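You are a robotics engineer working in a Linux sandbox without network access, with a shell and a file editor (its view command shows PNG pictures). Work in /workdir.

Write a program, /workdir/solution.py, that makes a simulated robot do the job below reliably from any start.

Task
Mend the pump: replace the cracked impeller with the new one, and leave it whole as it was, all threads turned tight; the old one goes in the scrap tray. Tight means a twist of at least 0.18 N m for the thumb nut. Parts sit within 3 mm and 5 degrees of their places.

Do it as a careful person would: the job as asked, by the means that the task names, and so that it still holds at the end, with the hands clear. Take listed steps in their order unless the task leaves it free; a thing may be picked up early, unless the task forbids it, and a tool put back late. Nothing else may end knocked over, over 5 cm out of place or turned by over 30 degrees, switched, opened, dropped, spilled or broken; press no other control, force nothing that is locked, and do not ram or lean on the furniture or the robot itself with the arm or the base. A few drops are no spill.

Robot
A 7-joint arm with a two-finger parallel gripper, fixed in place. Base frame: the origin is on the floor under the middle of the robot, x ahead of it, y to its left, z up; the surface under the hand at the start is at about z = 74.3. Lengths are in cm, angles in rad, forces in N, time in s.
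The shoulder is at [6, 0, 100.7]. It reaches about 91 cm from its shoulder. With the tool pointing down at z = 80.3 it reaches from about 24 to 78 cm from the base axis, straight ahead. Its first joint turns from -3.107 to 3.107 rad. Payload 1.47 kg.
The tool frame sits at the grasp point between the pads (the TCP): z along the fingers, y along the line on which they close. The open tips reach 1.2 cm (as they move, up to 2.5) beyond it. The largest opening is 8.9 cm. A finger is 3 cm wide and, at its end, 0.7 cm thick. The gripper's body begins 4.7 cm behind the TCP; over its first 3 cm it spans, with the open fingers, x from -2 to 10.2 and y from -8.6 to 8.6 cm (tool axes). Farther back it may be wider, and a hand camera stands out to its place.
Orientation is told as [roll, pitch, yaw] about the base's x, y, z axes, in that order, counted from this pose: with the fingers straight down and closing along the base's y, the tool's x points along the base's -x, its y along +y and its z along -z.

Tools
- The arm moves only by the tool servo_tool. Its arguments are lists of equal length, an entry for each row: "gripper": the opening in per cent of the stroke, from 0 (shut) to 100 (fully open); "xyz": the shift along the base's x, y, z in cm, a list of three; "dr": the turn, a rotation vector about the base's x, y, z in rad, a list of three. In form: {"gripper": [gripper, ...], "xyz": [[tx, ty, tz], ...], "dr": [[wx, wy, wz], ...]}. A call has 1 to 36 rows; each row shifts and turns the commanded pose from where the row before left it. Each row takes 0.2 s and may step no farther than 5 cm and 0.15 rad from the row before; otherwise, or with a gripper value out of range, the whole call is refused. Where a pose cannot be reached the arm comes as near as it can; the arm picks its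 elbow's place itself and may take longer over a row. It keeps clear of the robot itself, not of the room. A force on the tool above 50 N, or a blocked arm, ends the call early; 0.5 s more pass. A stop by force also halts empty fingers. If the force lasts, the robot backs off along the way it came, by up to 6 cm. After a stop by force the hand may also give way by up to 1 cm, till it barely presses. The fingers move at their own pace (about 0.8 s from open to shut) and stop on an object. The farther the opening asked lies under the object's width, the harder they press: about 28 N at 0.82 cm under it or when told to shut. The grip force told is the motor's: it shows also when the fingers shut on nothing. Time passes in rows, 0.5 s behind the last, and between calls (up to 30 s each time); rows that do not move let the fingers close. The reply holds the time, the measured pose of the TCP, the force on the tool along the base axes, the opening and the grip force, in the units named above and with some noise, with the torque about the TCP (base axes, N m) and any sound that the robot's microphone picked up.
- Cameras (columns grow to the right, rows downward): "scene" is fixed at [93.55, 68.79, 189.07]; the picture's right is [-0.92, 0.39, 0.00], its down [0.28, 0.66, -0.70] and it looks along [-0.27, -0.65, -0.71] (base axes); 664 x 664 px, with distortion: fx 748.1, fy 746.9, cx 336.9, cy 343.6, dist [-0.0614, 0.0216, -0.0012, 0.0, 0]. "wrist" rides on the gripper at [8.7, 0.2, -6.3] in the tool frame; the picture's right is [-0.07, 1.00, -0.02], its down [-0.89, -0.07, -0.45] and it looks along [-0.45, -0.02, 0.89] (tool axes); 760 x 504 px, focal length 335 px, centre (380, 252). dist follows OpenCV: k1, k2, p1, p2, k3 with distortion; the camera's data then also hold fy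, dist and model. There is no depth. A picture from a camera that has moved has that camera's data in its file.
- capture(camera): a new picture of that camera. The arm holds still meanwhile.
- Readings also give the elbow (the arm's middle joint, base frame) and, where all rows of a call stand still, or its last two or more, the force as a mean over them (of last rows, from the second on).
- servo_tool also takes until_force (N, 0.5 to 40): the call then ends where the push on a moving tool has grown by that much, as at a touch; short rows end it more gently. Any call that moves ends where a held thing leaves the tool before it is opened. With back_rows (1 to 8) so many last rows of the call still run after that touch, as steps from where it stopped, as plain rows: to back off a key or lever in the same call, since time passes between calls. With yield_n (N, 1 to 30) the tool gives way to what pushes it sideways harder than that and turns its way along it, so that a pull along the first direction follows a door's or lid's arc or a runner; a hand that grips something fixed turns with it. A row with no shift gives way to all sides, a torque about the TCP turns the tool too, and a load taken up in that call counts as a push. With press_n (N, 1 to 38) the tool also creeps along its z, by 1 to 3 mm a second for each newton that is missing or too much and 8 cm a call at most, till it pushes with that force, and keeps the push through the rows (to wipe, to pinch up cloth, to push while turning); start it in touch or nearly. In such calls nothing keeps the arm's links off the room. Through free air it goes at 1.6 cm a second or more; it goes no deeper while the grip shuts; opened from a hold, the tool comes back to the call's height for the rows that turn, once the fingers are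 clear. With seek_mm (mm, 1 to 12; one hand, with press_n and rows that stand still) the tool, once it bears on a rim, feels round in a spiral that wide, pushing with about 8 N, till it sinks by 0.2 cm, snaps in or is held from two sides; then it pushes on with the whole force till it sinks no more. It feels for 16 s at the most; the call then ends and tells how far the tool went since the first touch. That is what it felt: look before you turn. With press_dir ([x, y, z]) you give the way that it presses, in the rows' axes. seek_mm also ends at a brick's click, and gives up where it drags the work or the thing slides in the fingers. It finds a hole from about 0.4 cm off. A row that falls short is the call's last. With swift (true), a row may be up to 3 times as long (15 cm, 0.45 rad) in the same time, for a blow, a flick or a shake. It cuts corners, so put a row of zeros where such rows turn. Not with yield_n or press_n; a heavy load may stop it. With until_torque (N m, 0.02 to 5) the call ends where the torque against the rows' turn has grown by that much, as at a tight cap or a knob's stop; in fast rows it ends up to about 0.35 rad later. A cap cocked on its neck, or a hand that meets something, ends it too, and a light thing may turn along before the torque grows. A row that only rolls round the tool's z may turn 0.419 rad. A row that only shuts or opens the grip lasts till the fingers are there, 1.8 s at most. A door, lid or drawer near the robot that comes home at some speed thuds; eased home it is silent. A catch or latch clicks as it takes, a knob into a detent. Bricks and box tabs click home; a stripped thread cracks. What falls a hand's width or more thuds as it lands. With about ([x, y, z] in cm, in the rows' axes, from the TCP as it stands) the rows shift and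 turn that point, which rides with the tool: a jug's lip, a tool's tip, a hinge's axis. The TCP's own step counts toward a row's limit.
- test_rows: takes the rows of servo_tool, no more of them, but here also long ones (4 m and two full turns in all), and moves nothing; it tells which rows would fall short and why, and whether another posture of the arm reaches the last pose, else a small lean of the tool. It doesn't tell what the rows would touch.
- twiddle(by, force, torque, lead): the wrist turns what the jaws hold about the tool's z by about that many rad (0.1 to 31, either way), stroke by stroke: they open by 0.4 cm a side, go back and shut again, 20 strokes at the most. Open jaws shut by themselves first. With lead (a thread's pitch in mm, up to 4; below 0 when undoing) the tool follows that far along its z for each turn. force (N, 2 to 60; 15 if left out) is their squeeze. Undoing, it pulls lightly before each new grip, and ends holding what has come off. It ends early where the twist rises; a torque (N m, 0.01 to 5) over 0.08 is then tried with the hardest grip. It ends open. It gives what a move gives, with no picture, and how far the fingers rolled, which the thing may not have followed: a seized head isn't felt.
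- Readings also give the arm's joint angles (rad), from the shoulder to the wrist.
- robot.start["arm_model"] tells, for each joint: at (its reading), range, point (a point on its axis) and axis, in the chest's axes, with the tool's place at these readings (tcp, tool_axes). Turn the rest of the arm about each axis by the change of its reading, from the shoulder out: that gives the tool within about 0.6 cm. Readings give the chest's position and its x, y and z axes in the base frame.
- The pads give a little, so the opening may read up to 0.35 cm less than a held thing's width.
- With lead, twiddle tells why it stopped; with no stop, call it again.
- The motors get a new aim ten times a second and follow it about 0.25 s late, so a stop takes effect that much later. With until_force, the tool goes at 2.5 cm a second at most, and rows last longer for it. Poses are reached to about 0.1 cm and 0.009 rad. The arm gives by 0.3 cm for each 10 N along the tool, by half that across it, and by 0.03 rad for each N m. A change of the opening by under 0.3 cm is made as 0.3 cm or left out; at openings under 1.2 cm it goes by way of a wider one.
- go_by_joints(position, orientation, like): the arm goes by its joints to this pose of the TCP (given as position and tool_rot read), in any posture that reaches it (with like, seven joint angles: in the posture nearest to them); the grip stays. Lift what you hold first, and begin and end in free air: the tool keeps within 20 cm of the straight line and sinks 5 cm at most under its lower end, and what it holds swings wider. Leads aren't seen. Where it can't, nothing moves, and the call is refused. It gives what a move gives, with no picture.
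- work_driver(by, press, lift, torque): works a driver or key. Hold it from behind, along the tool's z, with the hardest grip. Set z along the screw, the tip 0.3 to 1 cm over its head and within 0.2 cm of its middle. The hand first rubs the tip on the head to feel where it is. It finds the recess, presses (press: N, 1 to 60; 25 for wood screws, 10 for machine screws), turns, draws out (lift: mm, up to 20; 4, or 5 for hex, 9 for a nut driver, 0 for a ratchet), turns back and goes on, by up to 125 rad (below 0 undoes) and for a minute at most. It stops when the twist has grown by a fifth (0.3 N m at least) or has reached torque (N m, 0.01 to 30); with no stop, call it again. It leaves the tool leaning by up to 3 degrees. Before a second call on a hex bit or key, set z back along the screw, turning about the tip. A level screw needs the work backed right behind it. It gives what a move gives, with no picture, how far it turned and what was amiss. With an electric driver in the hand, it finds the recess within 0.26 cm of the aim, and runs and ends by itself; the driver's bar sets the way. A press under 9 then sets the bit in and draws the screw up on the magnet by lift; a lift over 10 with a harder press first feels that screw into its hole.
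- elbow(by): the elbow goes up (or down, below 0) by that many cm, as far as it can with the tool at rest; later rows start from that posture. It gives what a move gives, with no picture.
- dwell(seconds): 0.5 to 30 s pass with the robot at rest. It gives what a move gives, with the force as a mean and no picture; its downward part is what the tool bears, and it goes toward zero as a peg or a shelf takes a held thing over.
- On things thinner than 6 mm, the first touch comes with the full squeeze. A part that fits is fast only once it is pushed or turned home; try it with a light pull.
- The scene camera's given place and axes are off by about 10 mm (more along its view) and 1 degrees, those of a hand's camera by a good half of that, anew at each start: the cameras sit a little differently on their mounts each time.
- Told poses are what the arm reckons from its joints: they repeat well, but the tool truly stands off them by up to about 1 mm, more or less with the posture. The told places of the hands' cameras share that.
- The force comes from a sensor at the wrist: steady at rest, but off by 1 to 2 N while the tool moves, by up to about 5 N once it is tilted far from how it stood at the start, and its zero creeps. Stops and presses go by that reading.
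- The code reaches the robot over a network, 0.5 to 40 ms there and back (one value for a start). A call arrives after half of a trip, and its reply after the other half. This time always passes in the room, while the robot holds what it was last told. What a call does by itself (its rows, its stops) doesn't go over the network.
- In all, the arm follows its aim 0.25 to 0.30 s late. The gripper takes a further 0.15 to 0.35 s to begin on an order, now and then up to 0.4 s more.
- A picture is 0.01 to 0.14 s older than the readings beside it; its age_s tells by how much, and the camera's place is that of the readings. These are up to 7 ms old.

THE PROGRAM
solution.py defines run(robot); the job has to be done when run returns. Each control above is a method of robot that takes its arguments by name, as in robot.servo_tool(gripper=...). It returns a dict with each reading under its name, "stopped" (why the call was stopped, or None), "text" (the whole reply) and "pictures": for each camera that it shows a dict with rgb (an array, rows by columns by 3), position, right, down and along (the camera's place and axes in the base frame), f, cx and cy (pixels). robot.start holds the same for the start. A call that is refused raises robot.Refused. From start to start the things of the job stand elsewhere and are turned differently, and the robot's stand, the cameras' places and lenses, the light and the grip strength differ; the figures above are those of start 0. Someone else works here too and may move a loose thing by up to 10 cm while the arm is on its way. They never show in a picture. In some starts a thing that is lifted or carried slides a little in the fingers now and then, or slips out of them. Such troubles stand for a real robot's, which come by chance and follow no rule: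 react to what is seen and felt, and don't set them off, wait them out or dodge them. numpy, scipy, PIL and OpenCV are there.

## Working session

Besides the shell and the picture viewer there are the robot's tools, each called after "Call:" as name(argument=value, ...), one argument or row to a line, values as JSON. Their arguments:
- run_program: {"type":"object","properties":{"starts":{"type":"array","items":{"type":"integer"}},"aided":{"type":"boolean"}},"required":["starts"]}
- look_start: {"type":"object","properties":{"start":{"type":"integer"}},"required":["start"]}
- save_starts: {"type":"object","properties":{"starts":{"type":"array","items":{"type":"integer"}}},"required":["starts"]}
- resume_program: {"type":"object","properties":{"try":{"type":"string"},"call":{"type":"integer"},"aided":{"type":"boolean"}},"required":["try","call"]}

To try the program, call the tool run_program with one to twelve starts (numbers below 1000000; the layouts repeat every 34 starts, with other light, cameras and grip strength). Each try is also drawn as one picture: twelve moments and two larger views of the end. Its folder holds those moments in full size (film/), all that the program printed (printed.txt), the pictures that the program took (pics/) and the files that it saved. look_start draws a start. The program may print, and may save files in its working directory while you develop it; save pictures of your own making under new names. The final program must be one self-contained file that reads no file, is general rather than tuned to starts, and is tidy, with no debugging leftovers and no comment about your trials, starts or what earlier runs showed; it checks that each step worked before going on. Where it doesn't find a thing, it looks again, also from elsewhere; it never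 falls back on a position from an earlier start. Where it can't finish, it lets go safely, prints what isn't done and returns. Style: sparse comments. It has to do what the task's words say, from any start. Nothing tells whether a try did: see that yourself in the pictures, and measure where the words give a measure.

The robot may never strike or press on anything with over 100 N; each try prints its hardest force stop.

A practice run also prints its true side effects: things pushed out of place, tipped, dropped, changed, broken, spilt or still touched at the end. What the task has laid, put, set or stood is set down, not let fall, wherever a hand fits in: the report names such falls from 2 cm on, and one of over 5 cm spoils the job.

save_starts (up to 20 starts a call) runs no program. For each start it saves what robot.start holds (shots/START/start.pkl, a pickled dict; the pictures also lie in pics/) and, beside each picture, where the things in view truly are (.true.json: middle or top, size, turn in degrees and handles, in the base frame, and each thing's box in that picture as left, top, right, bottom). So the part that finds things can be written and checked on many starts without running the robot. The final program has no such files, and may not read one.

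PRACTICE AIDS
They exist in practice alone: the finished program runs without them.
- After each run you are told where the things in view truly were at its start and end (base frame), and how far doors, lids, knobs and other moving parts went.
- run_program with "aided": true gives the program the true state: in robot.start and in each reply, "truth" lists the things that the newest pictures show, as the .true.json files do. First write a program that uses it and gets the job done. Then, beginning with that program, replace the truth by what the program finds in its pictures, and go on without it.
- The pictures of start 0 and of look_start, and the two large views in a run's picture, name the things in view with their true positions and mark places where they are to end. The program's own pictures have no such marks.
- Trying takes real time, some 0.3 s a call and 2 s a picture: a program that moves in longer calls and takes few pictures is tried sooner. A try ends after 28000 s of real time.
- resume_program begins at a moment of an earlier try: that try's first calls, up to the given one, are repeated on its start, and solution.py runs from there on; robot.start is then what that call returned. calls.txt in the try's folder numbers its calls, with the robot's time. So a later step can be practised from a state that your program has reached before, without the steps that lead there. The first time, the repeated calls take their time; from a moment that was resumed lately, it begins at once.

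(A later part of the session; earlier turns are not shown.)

```bash
cd /workdir && ls -la . src dev && wc -l src/*.py && cat src/p1_shapes.py src/p2_parts.py
```

```text
.:
total 104
drwxr-xr-x 10 agent agent  4096 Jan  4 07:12 .
drwxr-xr-x 22 root  root   4096 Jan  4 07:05 ..
drwxr-xr-x  2 agent agent  4096 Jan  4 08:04 dev
drwxr-xr-x  2 agent agent  4096 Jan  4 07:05 pics
drwxr-xr-x 57 agent agent  4096 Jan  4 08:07 runs
drwxr-xr-x 36 agent agent  4096 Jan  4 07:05 shots
-rw-r--r--  1 agent agent 62217 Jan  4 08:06 solution.py
drwxr-xr-x  2 agent agent  4096 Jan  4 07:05 src
drwxr-xr-x  2 agent agent  4096 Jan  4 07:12 src_bak1
drwxr-xr-x  3 agent agent  4096 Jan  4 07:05 start0
drwxr-xr-x  2 agent agent  4096 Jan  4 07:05 v

dev:
total 140
drwxr-xr-x  2 agent agent 4096 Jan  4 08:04 .
drwxr-xr-x 10 agent agent 4096 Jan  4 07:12 ..
-rw-r--r--  1 agent agent 1680 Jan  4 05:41 D.json
-rw-r--r--  1 agent agent 3607 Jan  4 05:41 ba.py
-rw-r--r--  1 agent agent 2996 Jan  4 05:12 base0.py
-rw-r--r--  1 agent agent 3658 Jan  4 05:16 base1.py
-rwxr-xr-x  1 agent agent  314 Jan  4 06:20 build.sh
-rw-r--r--  1 agent agent  387 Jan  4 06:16 cal1.pkl
-rw-r--r--  1 agent agent  387 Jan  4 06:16 cal10.pkl
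-rw-r--r--  1 agent agent  387 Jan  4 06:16 cal11.pkl
-rw-r--r--  1 agent agent  387 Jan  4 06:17 cal16.pkl
-rw-r--r--  1 agent agent  387 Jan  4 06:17 cal19.pkl
-rw-r--r--  1 agent agent  387 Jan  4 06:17 cal2.pkl
-rw-r--r--  1 agent agent  387 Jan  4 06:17 cal24.pkl
-rw-r--r--  1 agent agent  387 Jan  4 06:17 cal26.pkl
-rw-r--r--  1 agent agent  387 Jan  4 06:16 cal4.pkl
-rw-r--r--  1 agent agent 3819 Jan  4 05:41 dims.py
-rw-r--r--  1 agent agent 2972 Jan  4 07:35 lib.py
-rw-r--r--  1 agent agent  592 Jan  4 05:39 m0.py
-rw-r--r--  1 agent agent  374 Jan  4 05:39 m1.py
-rw-r--r--  1 agent agent  667 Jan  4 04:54 mont.py
-rw-r--r--  1 agent agent  176 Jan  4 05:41 mount0.npy
-rwxr-xr-x  1 agent agent  234 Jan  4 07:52 short.sh
-rw-r--r--  1 agent agent  805 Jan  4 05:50 t1.py
-rw-r--r--  1 agent agent  285 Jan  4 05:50 t2.py
-rw-r--r--  1 agent agent 1264 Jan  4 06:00 t3.py
-rw-r--r--  1 agent agent  730 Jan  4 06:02 t4.py
-rw-r--r--  1 agent agent 1213 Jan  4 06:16 t5.py
-rw-r--r--  1 agent agent 1227 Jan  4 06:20 t6.py
-rw-r--r--  1 agent agent  615 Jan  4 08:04 t7.py
-rw-r--r--  1 agent agent 3832 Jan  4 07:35 t8.py
-rw-r--r--  1 agent agent 4090 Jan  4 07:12 tail.py
-rw-r--r--  1 agent agent 1272 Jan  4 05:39 tools.py
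-rw-r--r--  1 agent agent  125 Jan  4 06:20 x1.py
-rw-r--r--  1 agent agent   97 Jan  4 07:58 x2.py

src:
total 76
drwxr-xr-x  2 agent agent  4096 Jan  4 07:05 .
drwxr-xr-x 10 agent agent  4096 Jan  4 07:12 ..
-rw-r--r--  1 agent agent  6152 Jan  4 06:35 p1_shapes.py
-rw-r--r--  1 agent agent  4426 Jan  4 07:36 p2_parts.py
-rw-r--r--  1 agent agent 11914 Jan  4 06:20 p3_vision.py
-rw-r--r--  1 agent agent  3157 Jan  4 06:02 p4_table.py
-rw-r--r--  1 agent agent  7195 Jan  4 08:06 p5_arm.py
-rw-r--r--  1 agent agent 25158 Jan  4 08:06 p6_job.py
  174 src/p1_shapes.py
  124 src/p2_parts.py
  234 src/p3_vision.py
   68 src/p4_table.py
  169 src/p5_arm.py
  537 src/p6_job.py
 1306 total
"""Mends the pump: strips it, changes the impeller and builds it up again."""
from functools import cached_property
from itertools import islice

import cv2
import numpy as np
from scipy import ndimage
from scipy.optimize import least_squares
from scipy.spatial.transform import Rotation

UP = np.array([0.0, 0.0, 1.0])
TOOL_DOWN = np.diag([-1.0, 1.0, -1.0])
STROKE = 8.88


def turn(vector):
    return Rotation.from_rotvec(vector).as_matrix()


def rotation_vector(matrix):
    return Rotation.from_matrix(matrix).as_rotvec()


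def yaw_matrix(yaw):
    return turn(UP * yaw)


def heading(yaw):
    return np.array([np.cos(yaw), np.sin(yaw), 0.0])


def wrap(angle, period=2 * np.pi):
    return (angle + period / 2) % period - period / 2


def unit(v):
    return v / np.maximum(np.linalg.norm(v, axis=-1, keepdims=True), 1e-9)


def at_height(point, z):
    return np.array([point[0], point[1], z], float)


def flat_distance(a, b):
    return float(np.hypot(a[0] - b[0], a[1] - b[1]))


def finger_reach(gap):
    """How far the fingertips stand beyond the TCP at this opening."""
    return float(np.interp(gap, [0, 1.8, 2.7, 4.0, 5.3, 7.1, 8.9],
                           [2.35, 2.44, 2.44, 2.33, 2.15, 1.76, 1.15]))


class Pose:
    def __init__(self, position, rotation=0.0, scale=1.0):
        self.p = np.array(position, float)
        self.R = yaw_matrix(rotation) if np.isscalar(rotation) else np.array(rotation, float)
        self.scale = scale

    @property
    def yaw(self):
        return float(np.arctan2(self.R[1, 0] - self.R[0, 1], self.R[0, 0] + self.R[1, 1]))

    @property
    def tilt(self):
        return float(np.arccos(np.clip(self.R[2, 2], -1, 1)))

    def to_world(self, points):
        return self.p + self.scale * np.asarray(points, float) @ self.R.T

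    def to_local(self, points):
        return (np.asarray(points, float) - self.p) @ self.R / self.scale

    def compose(self, other):
        return Pose(self.to_world(other.p), self.R @ other.R, self.scale * other.scale)

    def inverse(self):
        return Pose(self.to_local(np.zeros(3)), self.R.T, 1 / self.scale)

    def shifted(self, shift):
        return Pose(self.p + shift, self.R, self.scale)

    def nudged(self, step):
        """Shifted (0:3), turned (3:6) in its own axes, and scaled (6)."""
        return Pose(self.p + self.R @ step[:3], self.R @ turn(step[3:6]), self.scale * (1 + step[6]))


def hand_yaw(tool):
    return Pose(tool.p, tool.R @ TOOL_DOWN).yaw


# ---------------------------------------------------------------- shapes

class Shape:
    """Sample points on a thing's edges, and the solids that may hide them."""

    def __init__(self, spacing=0.25):
        self.spacing = spacing
        self.rows = np.zeros((0, 8))  # point, tangent, radius of a round outline, coaxial flag
        self.cylinders, self.boxes = [], []

    def _add(self, points, tangents, radius=0.0, coaxial=False):
        extra = np.tile([radius, float(coaxial)], (len(points), 1))
        self.rows = np.vstack([self.rows, np.hstack([points, tangents, extra])])

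    def ring(self, x, z, r, y=0.0):
        count = 4 * max(4, round(1.5 * np.sqrt(r) / self.spacing))
        a = (np.arange(count) + 0.5) * 2 * np.pi / count
        self._add(np.c_[x + r * np.cos(a), y + r * np.sin(a), np.full(count, z)],
                  np.c_[-np.sin(a), np.cos(a), np.zeros(count)], coaxial=x == 0 and y == 0)

    def line(self, a, b, count, radius=0.0):
        a, b = np.array(a, float), np.array(b, float)
        t = (np.arange(count)[:, None] + 1) / (count + 1)
        self._add(a + t * (b - a), np.tile(unit(b - a), (count, 1)), radius)

    def outline(self, corners, z, count):
        for a, b in zip(corners, np.roll(corners, 1, axis=0)):
            self.line([*a, z], [*b, z], count)

    def rod(self, a, b, r, count):
        self.line(a, b, count, r)
        self.line(a, b, count, -r)

    def cylinder(self, x, r, low, high, foot=False):
        self.cylinders.append((x, r, low, high))
        self.ring(x, high, r)
        if foot:
            self.ring(x, low, r)

    def box(self, low, high):
        self.boxes.append((np.array(low, float), np.array(high, float)))

    def include(self, other, x=0.0, z=0.0):
        shift = np.array([x, 0.0, z])
        rows = other.rows.copy()
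        rows[:, :3] += shift
        rows[:, 7] *= x == 0
        self.rows = np.vstack([self.rows, rows])
        self.cylinders += [(cx + x, r, low + z, high + z) for cx, r, low, high in other.cylinders]
        self.boxes += [(low + shift, high + shift) for low, high in other.boxes]

    def only(self, chosen):
        shape = Shape()
        shape.rows, shape.cylinders, shape.boxes = self.rows[chosen], self.cylinders, self.boxes
        return shape

    def hides(self, points, eye, slack=0.04):
        """Which points lie in or behind a solid, seen from eye (all in the shape's frame)."""
        d = eye - points
        (px, py, pz), (dx, dy, dz) = points.T, np.where(np.abs(d) < 1e-9, 1e-9, d).T
        hidden = np.zeros(len(points), bool)
        if self.cylinders:
            x, r, low, high = np.array(self.cylinders).T[:, :, None]
            a, b = (low + slack - pz) / dz, (high - slack - pz) / dz
            first, last = np.maximum(np.minimum(a, b), 0), np.minimum(np.maximum(a, b), 1)
            t = np.clip(-((px - x) * dx + py * dy) / (dx * dx + dy * dy), first, last)
            hidden |= ((first < last) & (np.hypot(px - x + t * dx, py + t * dy) < r - slack)).any(0)
        if self.boxes:
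            low, high = np.array(self.boxes).transpose(1, 2, 0)[..., None]
            p, d = np.array([px, py, pz])[:, None], np.array([dx, dy, dz])[:, None]
            a, b = (low + slack - p) / d, (high - slack - p) / d
            hidden |= (np.maximum(np.minimum(a, b).max(0), 0) < np.minimum(np.maximum(a, b).min(0), 1)).any(0)
        return hidden

    def seen_from(self, eye):
        points, tangents = self.rows[:, :3], self.rows[:, 3:6]
        return points + self.rows[:, 6:7] * unit(np.cross(tangents, eye - points)), tangents


def rectangle(x, y):
    return np.array([[x, y], [-x, y], [-x, -y], [x, -y]])


# ---------------------------------------------------------------- the pump's parts
# Nominal sizes; the pump's true scale is measured. A part's frame is at the middle of its
# foot, with x along the line of the studs (the impeller's: along its bore).

STUD, STUD_TOP = 6.4, 15.8
PLATE, IMPELLER_SEAT, SHAFT_TOP = 12.23, 12.45, 14.07
BODY, EAR = 2.29, 0.49
BOARD = (10.0, 8.0, 1.12)
SPOUT = (-1.21, -8.46)
TRAY = (12.0, 10.0, 2.5)


def nut_shape():
    shape = Shape(0.2)
    shape.cylinder(0, 1.29, 0.65, 1.61, foot=True)
    shape.ring(0, 1.61, 0.302)
    return shape


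def strainer_shape():
    shape = Shape()
    shape.cylinder(0, 2.5, 0, 2.715)
    shape.cylinder(0, 3.01, 0, 0.22)
    shape.box([-6, -0.59, 0], [6, 0.59, EAR + 0.1])
    for side in (-1, 1):
        shape.cylinder(side * STUD, 1.087, 0, EAR)
        shape.ring(side * STUD, EAR, 0.333)
        for y in (-0.593, 0.593):
            shape.line([side * 3.0, y, EAR], [side * 5.4, y, EAR], 7)
    return shape


def housing_shape():
    shape = Shape()
    shape.cylinder(0, 4.007, 0, BODY, foot=True)
    shape.cylinder(0, 1.893, 0, 3.706)
    shape.ring(0, 3.706, 1.463)
    for side in (-1, 1):
        shape.cylinder(side * STUD, 1.004, 0, BODY, foot=True)
        shape.ring(side * STUD, BODY, 0.33)
        shape.box([side * 4.8 - 1, -0.61, 0], [side * 4.8 + 1, 0.61, BODY + 0.1])
        for y in (-0.608, 0.608):
            shape.line([side * 4.0, y, BODY], [side * 5.6, y, BODY], 5)
    x, end = SPOUT
    shape.rod([x, -4.2, 1.19], [x, end, 1.19], 1.145, 12)
    shape.box([x - 0.8, end, 0.5], [x + 0.8, -3.6, 1.9])
    return shape


def impeller_shape():
    shape = Shape()
    shape.outline(rectangle(0.461, 0.327), 2.63, 5)
    shape.cylinder(0, 2.895, 0, 0.305, foot=True)
    shape.cylinder(0, 0.905, 0, 2.53)
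    shape.cylinder(0, 0.808, 0, 2.63)
    for k in range(6):
        vane = [r * heading(k * np.pi / 3 + a) + 1.53 * UP for r, a in ((1, -0.018), (1.96, 0.083), (2.85, 0.333))]
        for a, b in zip(vane, vane[1:]):
            side = 0.13 * np.cross(UP, unit(b - a))
            shape.line(a + side, b + side, 3)
            shape.line(a - side, b - side, 3)
    return shape


def motor_shape():
    shape = Shape()
    shape.cylinder(0, 5.99, 11.06, PLATE, foot=True)
    shape.cylinders.append((0, 5.3, 0, 11.5))
    shape.outline(rectangle(*BOARD[:2]), BOARD[2], 20)
    for side in (-1, 1):
        shape.box([side * 6.39 - 1.39, -1.42, 11.3], [side * 6.39 + 1.39, 1.42, PLATE + 0.1])
        shape.line([side * 7.78, -0.9, PLATE], [side * 7.78, 0.9, PLATE], 4)
        for y in (-1.42, 1.42):
            shape.line([side * 6.0, y, PLATE], [side * 7.4, y, PLATE], 4)
    return shape


def pump_shape(parts):
    shape = motor_shape()
    for part in parts:
        shape.include(part.shape, part.seat.p[0], part.seat.p[2])
    return shape


class Part:
    """width: the size where the fingers take it; tips: their tips' height over its foot there;
    period: the turn after which it is the same; seat: its x and z in the pump."""

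    def __init__(self, name, shape, period, width=0.0, tips=0.0, seat=(0, 0)):
        self.name, self.shape, self.period, self.width, self.tips = name, shape, period, width, tips
        self.seat = Pose([seat[0], 0, seat[1]])
        self.height = shape.rows[:, 2].max()
        self.span = np.linalg.norm(shape.rows[:, :2], axis=1).max()
        self.aliases, self.detail = [0.0], shape  # turns that look alike, and what tells them apart
        self.pose = self.in_hand = self.colour = None


def make_nut(side):
    return Part("thumb nut", nut_shape(), 0.0, 2.56, 0.35, (side * STUD, PLATE + BODY + EAR))


def make_strainer():
    return Part("strainer", strainer_shape(), np.pi, 5.2, 1.0, (0, PLATE + BODY))


def make_housing():
    part = Part("housing", housing_shape(), 2 * np.pi, 3.8, BODY + 0.22, (0, PLATE))
    part.aliases, part.detail = [0.0, np.pi], part.shape.only(part.shape.rows[:, 6] != 0)
    return part


def make_impeller(name):
    part = Part(name, impeller_shape(), np.pi, 1.83, 1.53 + 0.14, (0, IMPELLER_SEAT))
    part.aliases = [0.0, np.pi / 3, -np.pi / 3]
    part.detail = part.shape.only(np.linalg.norm(part.shape.rows[:, :2], axis=1) < 0.6)
    return part


def make_pump(parts):
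    pump = Part("pump", pump_shape(parts), 2 * np.pi)
    pump.aliases, pump.detail = [0.0, np.pi], pump.shape.only(pump.shape.rows[:, 6] != 0)
    return pump
```

```bash
cd /workdir && cat src/p3_vision.py src/p4_table.py
```

```text
# ---------------------------------------------------------------- pictures

def fingers_shape(gap):
    """The fingers and their links, generously, in the tool's frame."""
    shape, tip = Shape(), finger_reach(gap)
    for side in (-1, 1):
        for width, half, end in ((1.0, 1.7, tip + 0.2), (1.8, 1.8, tip - 1.6), (5.5, 2.2, tip - 3.6)):
            y = sorted([side * (gap / 2 - 0.1), side * (gap / 2 + width)])
            shape.box([-half, y[0], -7.0], [half, y[1], end])
    return shape


class View:
    """A picture with its camera, and the hand as it stood then."""

    def __init__(self, picture, tool=None, gap=STROKE, mount=None):
        self.rgb = np.asarray(picture["rgb"], np.uint8)
        self.told = Pose(picture["position"],
                         np.column_stack([picture[k] for k in ("right", "down", "along")]))
        self.focal = np.array([picture["f"], picture.get("fy", picture["f"])], float)
        self.centre = np.array([picture["cx"], picture["cy"]], float) - 0.5
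        self.lens = np.array(picture.get("dist", np.zeros(5)), float)
        self.size = np.array(self.rgb.shape[1::-1])
        self.tool, self.gap = tool, gap
        self.mount = np.zeros(6) if mount is None else mount
        self.tone = np.log(cv2.GaussianBlur(self.rgb.astype(np.float32), (0, 0), 0.7) + 25)

    def camera(self, mount=None):
        return self.told.nudged(np.r_[self.mount if mount is None else mount, 0])

    def project(self, points, camera=None):
        q = (camera or self.camera()).to_local(points)
        xy = q[..., :2] / np.maximum(q[..., 2:], 0.1)
        if self.lens.any():
            k1, k2, p1, p2, k3 = self.lens
            x, y = np.clip(xy[..., 0], -2, 2), np.clip(xy[..., 1], -2, 2)
            r2 = x * x + y * y
            k = 1 + r2 * (k1 + r2 * (k2 + r2 * k3))
            xy = np.stack([x * k + 2 * p1 * x * y + p2 * (r2 + 2 * x * x),
                           y * k + 2 * p2 * x * y + p1 * (r2 + 2 * y * y)], -1)
        return xy * self.focal + self.centre

    def shows(self, points, margin=3):
        """Which points are in the frame and not behind the fingers."""
        px = self.project(points)
        inside = ((px > margin) & (px < self.size - 1 - margin)).all(-1)
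        if self.tool is not None:
            eye = self.tool.to_local(self.camera().p)
            inside &= ~fingers_shape(self.gap).hides(self.tool.to_local(points), eye)
        return inside

    def sample(self, image, px):
        px = px.astype(np.float32)
        return cv2.remap(image, px[..., 0], px[..., 1], cv2.INTER_LINEAR, borderMode=cv2.BORDER_REPLICATE)

    @cached_property
    def edge_field(self):
        """Edge direction as a double-angle vector, of length up to 1."""
        gx = cv2.Sobel(self.tone, cv2.CV_32F, 1, 0, scale=1 / 8)
        gy = cv2.Sobel(self.tone, cv2.CV_32F, 0, 1, scale=1 / 8)
        parts = np.dstack([(gx * gx - gy * gy).mean(2), (2 * gx * gy).mean(2), (gx * gx + gy * gy).mean(2)])
        parts = cv2.GaussianBlur(parts, (0, 0), 1.5)
        return parts[..., :2] / (parts[..., 2:] + 4 * np.median(parts[..., 2]) + 3e-5)


class Edges:
    """The edge points of a shape that a view should show."""

    def __init__(self, view, shape, pose):
        eye = pose.to_local(view.camera().p)
        points, tangents = shape.seen_from(eye)
        self.keep = ~shape.hides(points, eye) & view.shows(pose.to_world(points))
        self.view, self.points, self.tangents = view, points[self.keep], tangents[self.keep]
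        self.px = view.project(pose.to_world(self.points))
        self.along = unit(view.project(pose.to_world(self.points + 0.02 * self.tangents)) - self.px)
        self.normal = self.along[:, ::-1] * [1, -1]

    def match(self, reach):
        """Offset to the likeliest picture edge across each point, and its clearness (0 to 1)."""
        if not len(self.px):
            return np.zeros(0), np.zeros(0)
        steps = np.arange(-np.ceil(reach) - 1.5, np.ceil(reach) + 1.6, 0.5)
        across = self.px[:, None] + steps[:, None] * self.normal[:, None]
        profile = np.mean([self.view.sample(self.view.tone, across + k * self.along[:, None])
                           for k in (-2, -1, 0, 1, 2)], 0)
        slope = np.sqrt(((profile[:, 2:] - profile[:, :-2]) ** 2).mean(2))
        left, middle, right = slope[:, :-2], slope[:, 1:-1], slope[:, 2:]
        offset = steps[2:-2] + 0.25 * (right - left) / np.maximum(2 * middle - left - right, 1e-6)
        clear = np.where((middle >= left) & (middle > right), middle ** 2 / (middle ** 2 + 0.02 ** 2), 0)
        merit = clear * np.sqrt(middle) * np.exp(-0.5 * (offset / (0.6 * reach)) ** 2)
        best = np.arange(len(merit)), merit.argmax(1)
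        return np.where(merit[best] > 0, offset[best], 0), np.where(merit[best] > 0, clear[best], 0)


def fit(views, shape, start, spread, reaches=(7, 6, 5, 4, 4, 3, 3, 2, 2), mount_spread=None):
    """Moves a shape onto the pictures' edges. spread: how far each of Pose.nudged's seven
    values may be off. With mount_spread, the views' shared camera mount is fitted too."""
    spread = np.r_[spread, np.zeros(6) if mount_spread is None else mount_spread]
    free = np.flatnonzero(spread)
    x = np.r_[np.zeros(7), views[0].mount]
    for reach in reaches:
        pose = start.nudged(x)
        normal, gradient = np.diag(spread[free] ** -2.0), -x[free] / spread[free] ** 2
        for view in views:
            edges = Edges(view, shape, pose)
            offset, clear = edges.match(reach)
            columns = []
            for i in free:
                y = x + 1e-4 * (np.arange(13) == i)
                moved = view.project(start.nudged(y).to_world(edges.points), view.camera(y[7:] if i > 6 else None))
                columns.append(((moved - edges.px) * edges.normal).sum(1) / 1e-4)
            jacobian = np.column_stack(columns)
            weight = clear / (1 + (offset / (0.35 * reach)) ** 2)
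            normal = normal + jacobian.T @ (jacobian * weight[:, None])
            gradient = gradient + jacobian.T @ (offset * weight)
        x[free] += np.linalg.solve(normal, gradient)
        if mount_spread is not None:
            views[0].mount[:] = x[7:]
    return start.nudged(x)


def reconcile(sightings, shape, spread, mount_spread):
    """The one upright pose, and the camera mount, that best explain where each view saw the shape."""
    points, first = shape.rows[::20, :3], sightings[0][1]
    start = Pose(first.p, first.yaw, first.scale)
    seen = [view.project(pose.to_world(points)) for view, pose in sightings]
    spread = np.r_[spread, mount_spread]

    def misfit(weights):
        x = weights * spread
        world = start.nudged(x).to_world(points)
        return np.concatenate([(view.project(world, view.camera(x[7:])) - px).ravel()
                               for (view, _), px in zip(sightings, seen)] + [weights])

    x = spread * least_squares(misfit, np.zeros(13), loss="soft_l1").x
    sightings[0][0].mount[:] = x[7:]
    return start.nudged(x)


def agreement(views, shape, pose):
    """The share of a shape's visible edge points that lie on an edge of the pictures."""
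    marks = []
    for view in views:
        offset, clear = Edges(view, shape, pose).match(2)
        marks += list(clear * np.exp(-0.5 * (offset / 0.9) ** 2))
    return float(np.sum(marks) / max(len(marks), 0.3 * len(shape.rows)))


def edge_scores(view, shape, pose, shifts):
    """How well the shape lies on edges, for each shift of it from this pose."""
    edges = Edges(view, shape, pose)
    if len(edges.px) < 4:
        return np.zeros(len(shifts))
    nx, ny = edges.normal.T
    field = view.sample(view.edge_field, view.project(pose.to_world(edges.points) + shifts[:, None]))
    marks = field[..., 0] * (nx * nx - ny * ny) + field[..., 1] * 2 * nx * ny
    return marks.sum(1) / max(len(nx), 0.5 * len(shape.rows))


def square_grid(count, step):
    line = (np.arange(count) - (count - 1) / 2) * step
    return np.array([[x, y, 0.0] for x in line for y in line])


def search(view, part, near, radius, scales, keep=6, sketch=None):
    """Likely upright poses of a part within radius of near and at its height, best first.
    The wide search goes by the sketch, or else by the rings round the part's axis."""
    sketch = sketch or part.shape.only(part.shape.rows[:, 7] > 0)
    eye, level = view.camera().p, near[2] + sketch.rows[:, 2].mean()
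    yaws = [0.0] if sketch.rows[:, 7].all() else np.arange(0, np.pi, 0.11)
    tile, peaks = min(2 * radius, 0.25 * (eye[2] - level)), []
    for shift in square_grid(int(np.ceil(2 * radius / tile)), tile):
        centre = near + shift
        px = view.project(at_height(centre, level))
        if np.linalg.norm(shift) > radius + tile / 2 or (np.abs(px - view.size / 2) > view.size / 2 + 30).any():
            continue
        step = 2.2 * np.linalg.norm(at_height(centre, level) - eye) / view.focal[0]
        shifts = square_grid(int(np.ceil(tile / step)), step)
        for scale in scales:
            for yaw in yaws:
                scores = edge_scores(view, sketch, Pose(centre, yaw, scale), shifts)
                peaks.append((scores.max(), centre + shifts[scores.argmax()], scale, step))
    found = []
    for _, centre, scale, step in sorted(peaks, key=lambda peak: -peak[0]):
        if len(found) == keep:
            break
        if any(flat_distance(centre, other.p) < 3 * step for _, other in found):
            continue
        shifts = square_grid(5, 0.6 * step)
        yaws = np.arange(0, part.period, np.clip(1.2 * step / part.span, 0.04, 0.15)) if part.period else [0.0]
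        table = np.array([edge_scores(view, part.shape, Pose(centre, yaw, scale), shifts) for yaw in yaws])
        i, j = np.unravel_index(table.argmax(), table.shape)
        found.append((table[i, j], Pose(centre + shifts[j], yaws[i], scale)))
    return [pose for _, pose in sorted(found, key=lambda entry: -entry[0])]


def turned_right(views, part, pose):
    """Of the turns that look alike, the one that the part's telling detail bears out."""
    poses = [pose.nudged(np.r_[0, 0, 0, 0, 0, alias, 0]) for alias in part.aliases]
    return max(poses, key=lambda other: agreement(views, part.detail, other))


def colour_of(view, part, pose):
    """The tone of the part's top face."""
    ring = [0.42 * part.width * heading(a) + part.height * UP for a in np.arange(0, 6.2, 0.3)]
    return np.median(view.sample(view.tone, view.project(pose.to_world(ring))[None])[0], axis=0)


def is_yellow(tone):
    red, green, blue = tone
    return green - blue > 0.15 and -0.1 < red - green < 0.35


def find_in_hand(view, part, expected):
    """A held part's pose, which may have slid or swung between the pads; None if it is not made out."""
    tool, shape = view.tool, part.shape
    pivot = tool.to_world(UP * (finger_reach(view.gap) - 0.5))
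    shifts = square_grid(21, 0.1)[:, [0, 2, 1]] @ tool.R.T
    tried = []
    for swing in np.arange(-6, 7) * 0.06:
        for twist in np.arange(-4, 5) * 0.03 if part.period else [0.0]:
            turned = turn(tool.R[:, 1] * swing) @ turn(expected.R[:, 2] * twist)
            pose = Pose(pivot + turned @ (expected.p - pivot), turned @ expected.R, expected.scale)
            scores = edge_scores(view, shape, pose, shifts)
            tried.append((scores.max(), pose.shifted(shifts[scores.argmax()])))
    slid = [pose for _, pose in sorted(tried, key=lambda entry: -entry[0])[:4]]
    spin = 0.05 * bool(part.period)
    steady = [fit([view], shape, start, [0.3, 0.3, 0.3, 0, 0, spin, 0])
              for start in (expected, Pose(slid[0].p, expected.R, expected.scale))]
    loose = [fit([view], shape, start, [0.3, 0.3, 0.3, 0.05, 0.05, spin, 0]) for start in slid]
    merits = [agreement([view], shape, pose) - 0.03 * (pose in loose) for pose in steady + loose]
    return (steady + loose)[np.argmax(merits)] if max(merits) > 0.45 else None


# ---------------------------------------------------------------- the table

class Plan:
    """A grid of cells on a level plane round the pump, in the pump's axes."""
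    CELL, HALF = 0.5, 50.0

    def __init__(self, pump, lift=0.0):
        self.frame = Pose(pump.p + lift * UP, pump.yaw)
        line = np.arange(-self.HALF, self.HALF, self.CELL)
        self.local = np.dstack([*np.meshgrid(line, line, indexing="ij"), np.zeros((len(line),) * 2)])
        self.points = self.frame.to_world(self.local)

    def read(self, view, image):
        """The picture's values at the cells, and which cells it shows."""
        seen = view.shows(self.points.reshape(-1, 3)).reshape(self.points.shape[:2])
        return view.sample(image, view.project(self.points)), seen

    def lookup(self, cells, points):
        index = np.round((self.frame.to_local(points)[..., :2] + self.HALF) / self.CELL).astype(int)
        index = np.clip(index, 0, len(cells) - 1)
        return cells[index[..., 0], index[..., 1]]

    def clearance(self, free):
        return self.CELL * ndimage.distance_transform_edt(np.pad(free[1:-1, 1:-1], 1))


def board_distance(pump, points):
    outside = np.abs(pump.to_local(points)[..., :2]) - BOARD[:2]
    return pump.scale * np.linalg.norm(np.maximum(outside, 0), axis=-1)


def bare_table(view, pump):
    """The cells that this view shows as plain table, joined to the table round the pump."""
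    plan = Plan(pump)
    smooth = cv2.GaussianBlur(view.tone, (0, 0), 1.2)
    slope = np.sqrt(sum((cv2.Sobel(smooth, cv2.CV_32F, *d, scale=1 / 8) ** 2).mean(2) for d in ((1, 0), (0, 1))))
    slope, seen = plan.read(view, cv2.dilate(slope, np.ones((5, 5))))
    tone, _ = plan.read(view, smooth)
    plain = seen & (slope < 0.014)
    beside = plain & (np.abs(board_distance(pump, plan.points) - 5) < 3)
    if beside.sum() < 100:
        return plain & False
    change = tone - np.median(tone[beside], axis=0)
    light = change.mean(2)
    plain &= (np.abs(change - light[..., None]).max(2) < 0.07) & (np.abs(light) < 0.6)
    labels, _ = ndimage.label(ndimage.binary_opening(plain, iterations=2))
    counts = np.bincount(labels[beside], minlength=2)
    return (labels > 0) & np.isin(labels, np.flatnonzero(counts > 0.1 * beside.sum()))


def find_tray(view, pump):
    """The middle of the red tray, on the table."""
    plan = Plan(pump, lift=0.7 * TRAY[2])
    tone, seen = plan.read(view, view.tone)
    red = seen & (tone[..., 0] - tone[..., 1] > 0.42) & (tone[..., 0] - tone[..., 2] > 0.25)
    labels, count = ndimage.label(ndimage.binary_opening(ndimage.binary_closing(red), iterations=2))
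    best, least = None, 3.5
    for label in range(1, count + 1):
        cells = labels == label
        if not seen[ndimage.binary_dilation(cells, iterations=2)].all():
            continue
        (u, v), size, _ = cv2.minAreaRect(plan.local[cells][:, :2].astype(np.float32))
        misfit = np.abs(np.sort(size)[::-1] - TRAY[:2]).sum()
        if misfit < least and cells.sum() * plan.CELL ** 2 > 0.6 * np.prod(size):
            best, least = at_height(plan.frame.to_world([u, v, 0]), pump.p[2]), misfit
    return best
```

```bash
cd /workdir && cat src/p5_arm.py
```

```text
# ---------------------------------------------------------------- the arm

class Trouble(Exception):
    """A step that could not be done."""


class Dropped(Trouble):
    """What the fingers held has left them."""


class Arm:
    WRIST = (7.6, 24.7)  # the wrist joint, from a TCP that points down: towards the base, and up
    STRETCH = 64.2       # shoulder to wrist joint, with the elbow not quite straight
    ROLL = 2.7           # the last joint's usable turn, either way

    def __init__(self, robot):
        self.robot, self.reading = robot, robot.start
        self.shoulder = np.array(robot.start["chest position"], float) + [6.0, 0.0, 0.0]
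        self.opening, self.held = 100.0, None
        self.mount, self.tare = np.zeros(6), np.zeros(3)
        self.tool_in_camera = View(robot.start["pictures"]["wrist"]).told.inverse().compose(self.tool)

    @property
    def tool(self):
        turned = Rotation.from_euler("xyz", self.reading["tool_rot"]).as_matrix()
        return Pose(self.reading["position"], turned @ TOOL_DOWN)

    @property
    def yaw(self):
        return hand_yaw(self.tool)

    @property
    def gap(self):
        return self.reading["finger_gap"]

    @property
    def load(self):
        return self.reading["wrist_force"] - self.tare

    @property
    def twist(self):
        return self.reading["ft_torque"][2]

    @property
    def roll(self):
        joint = self.reading["joint angles"][6]
        return wrap(self.roll_at(self.tool.p, self.yaw) + joint) - joint

    def azimuth(self, point):
        return float(np.arctan2(point[1] - self.shoulder[1], point[0] - self.shoulder[0]))

    def roll_at(self, point, yaw):
        return wrap(yaw - self.azimuth(point) - np.pi)

    def yaw_at(self, point, roll):
        return self.azimuth(point) + np.pi + roll

    def lean(self, point):
        """How far the tool has to lean outward to reach this point."""
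        out, up = flat_distance(point, self.shoulder), point[2] - self.shoulder[2]
        for angle in np.arange(0, 0.9, 0.01):
            back, high = yaw_matrix(-angle)[:2, :2] @ self.WRIST
            if np.hypot(out - back, up + high) < self.STRETCH:
                return angle
        raise Trouble("a place is out of the arm's reach")

    def pointing_down(self, point, yaw):
        axis = np.cross(heading(self.azimuth(point)), UP)
        return Pose(point, turn(axis * self.lean(point)) @ yaw_matrix(yaw) @ TOOL_DOWN)

    def note(self, reading):
        """Takes in a reply; tells whether the call was stopped."""
        self.reading = reading
        if self.held and self.gap < 0.4 * self.held.width:
            part, self.held = self.held, None
            raise Dropped(f"the {part.name} slipped from the fingers")
        return bool(reading["stopped"])

    def fly(self, target):
        """Through free air to a pose, with the elbow up; tells whether it was stopped."""
        like = [self.azimuth(target.p), 0.3, 0.0, 1.3, 0.0, 1.3, -self.roll_at(target.p, hand_yaw(target))]
        angles = Rotation.from_matrix(target.R @ TOOL_DOWN).as_euler("xyz")
        if self.note(self.robot.go_by_joints(position=target.p.tolist(), orientation=angles.tolist(), like=like)):
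            return True
        self.tare = np.array(self.reading["wrist_force"], float)
        return False

    def rows(self, shifts, turns=None, **options):
        """Runs the rows; tells whether they were stopped."""
        shifts = np.reshape(shifts, (-1, 3)).astype(float)
        turns = np.zeros_like(shifts) if turns is None else np.reshape(turns, (-1, 3))
        for i in range(0, len(shifts), 36):
            part = slice(i, i + 36)
            if self.note(self.robot.servo_tool(gripper=[self.opening] * len(shifts[part]),
                                               xyz=shifts[part].tolist(), dr=turns[part].tolist(), **options)):
                return True
        return False

    def move(self, target, step=4.0, **options):
        """Straight to a pose, round the way that the wrist allows; tells whether it was stopped."""
        start = self.tool
        swing = (self.yaw_at(target.p, self.roll_at(target.p, hand_yaw(target)))
                 - self.yaw_at(start.p, self.roll))
        tip = rotation_vector(yaw_matrix(-swing) @ target.R @ start.R.T)
        count = int(max(np.linalg.norm(target.p - start.p) / step, (abs(swing) + np.linalg.norm(tip)) / 0.145)) + 1
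        frames = [yaw_matrix(swing * t) @ turn(tip * t) for t in np.linspace(0, 1, count + 1)]
        turns = [rotation_vector(b @ a.T) for a, b in zip(frames, frames[1:])]
        rest = [np.zeros(3)]
        return self.rows([(target.p - start.p) / count] * count + rest, turns + rest, **options)

    def settle(self, target, within=0.05):
        for _ in range(3):
            tool = self.tool
            if (flat_distance(tool.p, target.p) < within and abs(tool.p[2] - target.p[2]) < 3 * within
                    and np.linalg.norm(rotation_vector(target.R @ tool.R.T)) < 0.12 * within):
                break
            self.move(target, step=1.0)

    def rise(self, by, step=2.0, **options):
        count = int(abs(by) / step) + 1
        return self.rows([UP * by / count] * count, **options)

    def touch(self, depth, force=3.0):
        """Creeps down till it pushes with this force, and eases off; tells whether the force came."""
        height = self.tool.p[2]
        if self.rise(-depth, step=max(0.1, depth / 35), until_force=force):
            return True
        if self.tool.p[2] > height - depth + 0.2:
            self.rise(self.tool.p[2] - height + depth)
        return False

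    def shed(self, load):
        """Steps so as to be rid of this load. The arm gives most on a slant, upward and outward."""
        slant = UP + 0.5 * heading(self.azimuth(self.tool.p))
        self.rows(0.028 * load + 0.035 * slant * (slant @ load))

    def ease(self):
        for _ in range(6):
            if np.linalg.norm(self.load) > 3:
                self.shed(self.load * min(1, 15 / np.linalg.norm(self.load)))

    def strain(self, travel, force):
        """Pulls straight up ever harder (or pushes, for a travel below 0), with no side load.
        Ends eased off, at that travel or that force; tells whether it went all the way."""
        goal, sense = self.tool.p[2] + travel, np.sign(travel)
        for _ in range(45):
            if sense * (self.tool.p[2] - goal) > 0 or -sense * self.load[2] > force:
                break
            self.shed(at_height(self.load, 4 * sense))
        went = sense * (self.tool.p[2] - goal) > 0
        self.ease()
        return went

    def spin(self, angle, rise=0.0, pace=0.41, **options):
        count = int(abs(angle) / pace) + 1
        return self.rows([UP * rise / count] * count, [UP * angle / count] * count, **options)

    def jaws(self, gap):
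        self.opening = float(np.clip(100 * gap / STROKE, 0, 100))
        if gap > 0:
            self.held = None
        self.rows(np.zeros(3))

    def look(self):
        view = View(self.robot.capture(camera="wrist")["pictures"]["wrist"], None, self.gap, self.mount)
        view.tool = view.told.compose(self.tool_in_camera)
        return view
```

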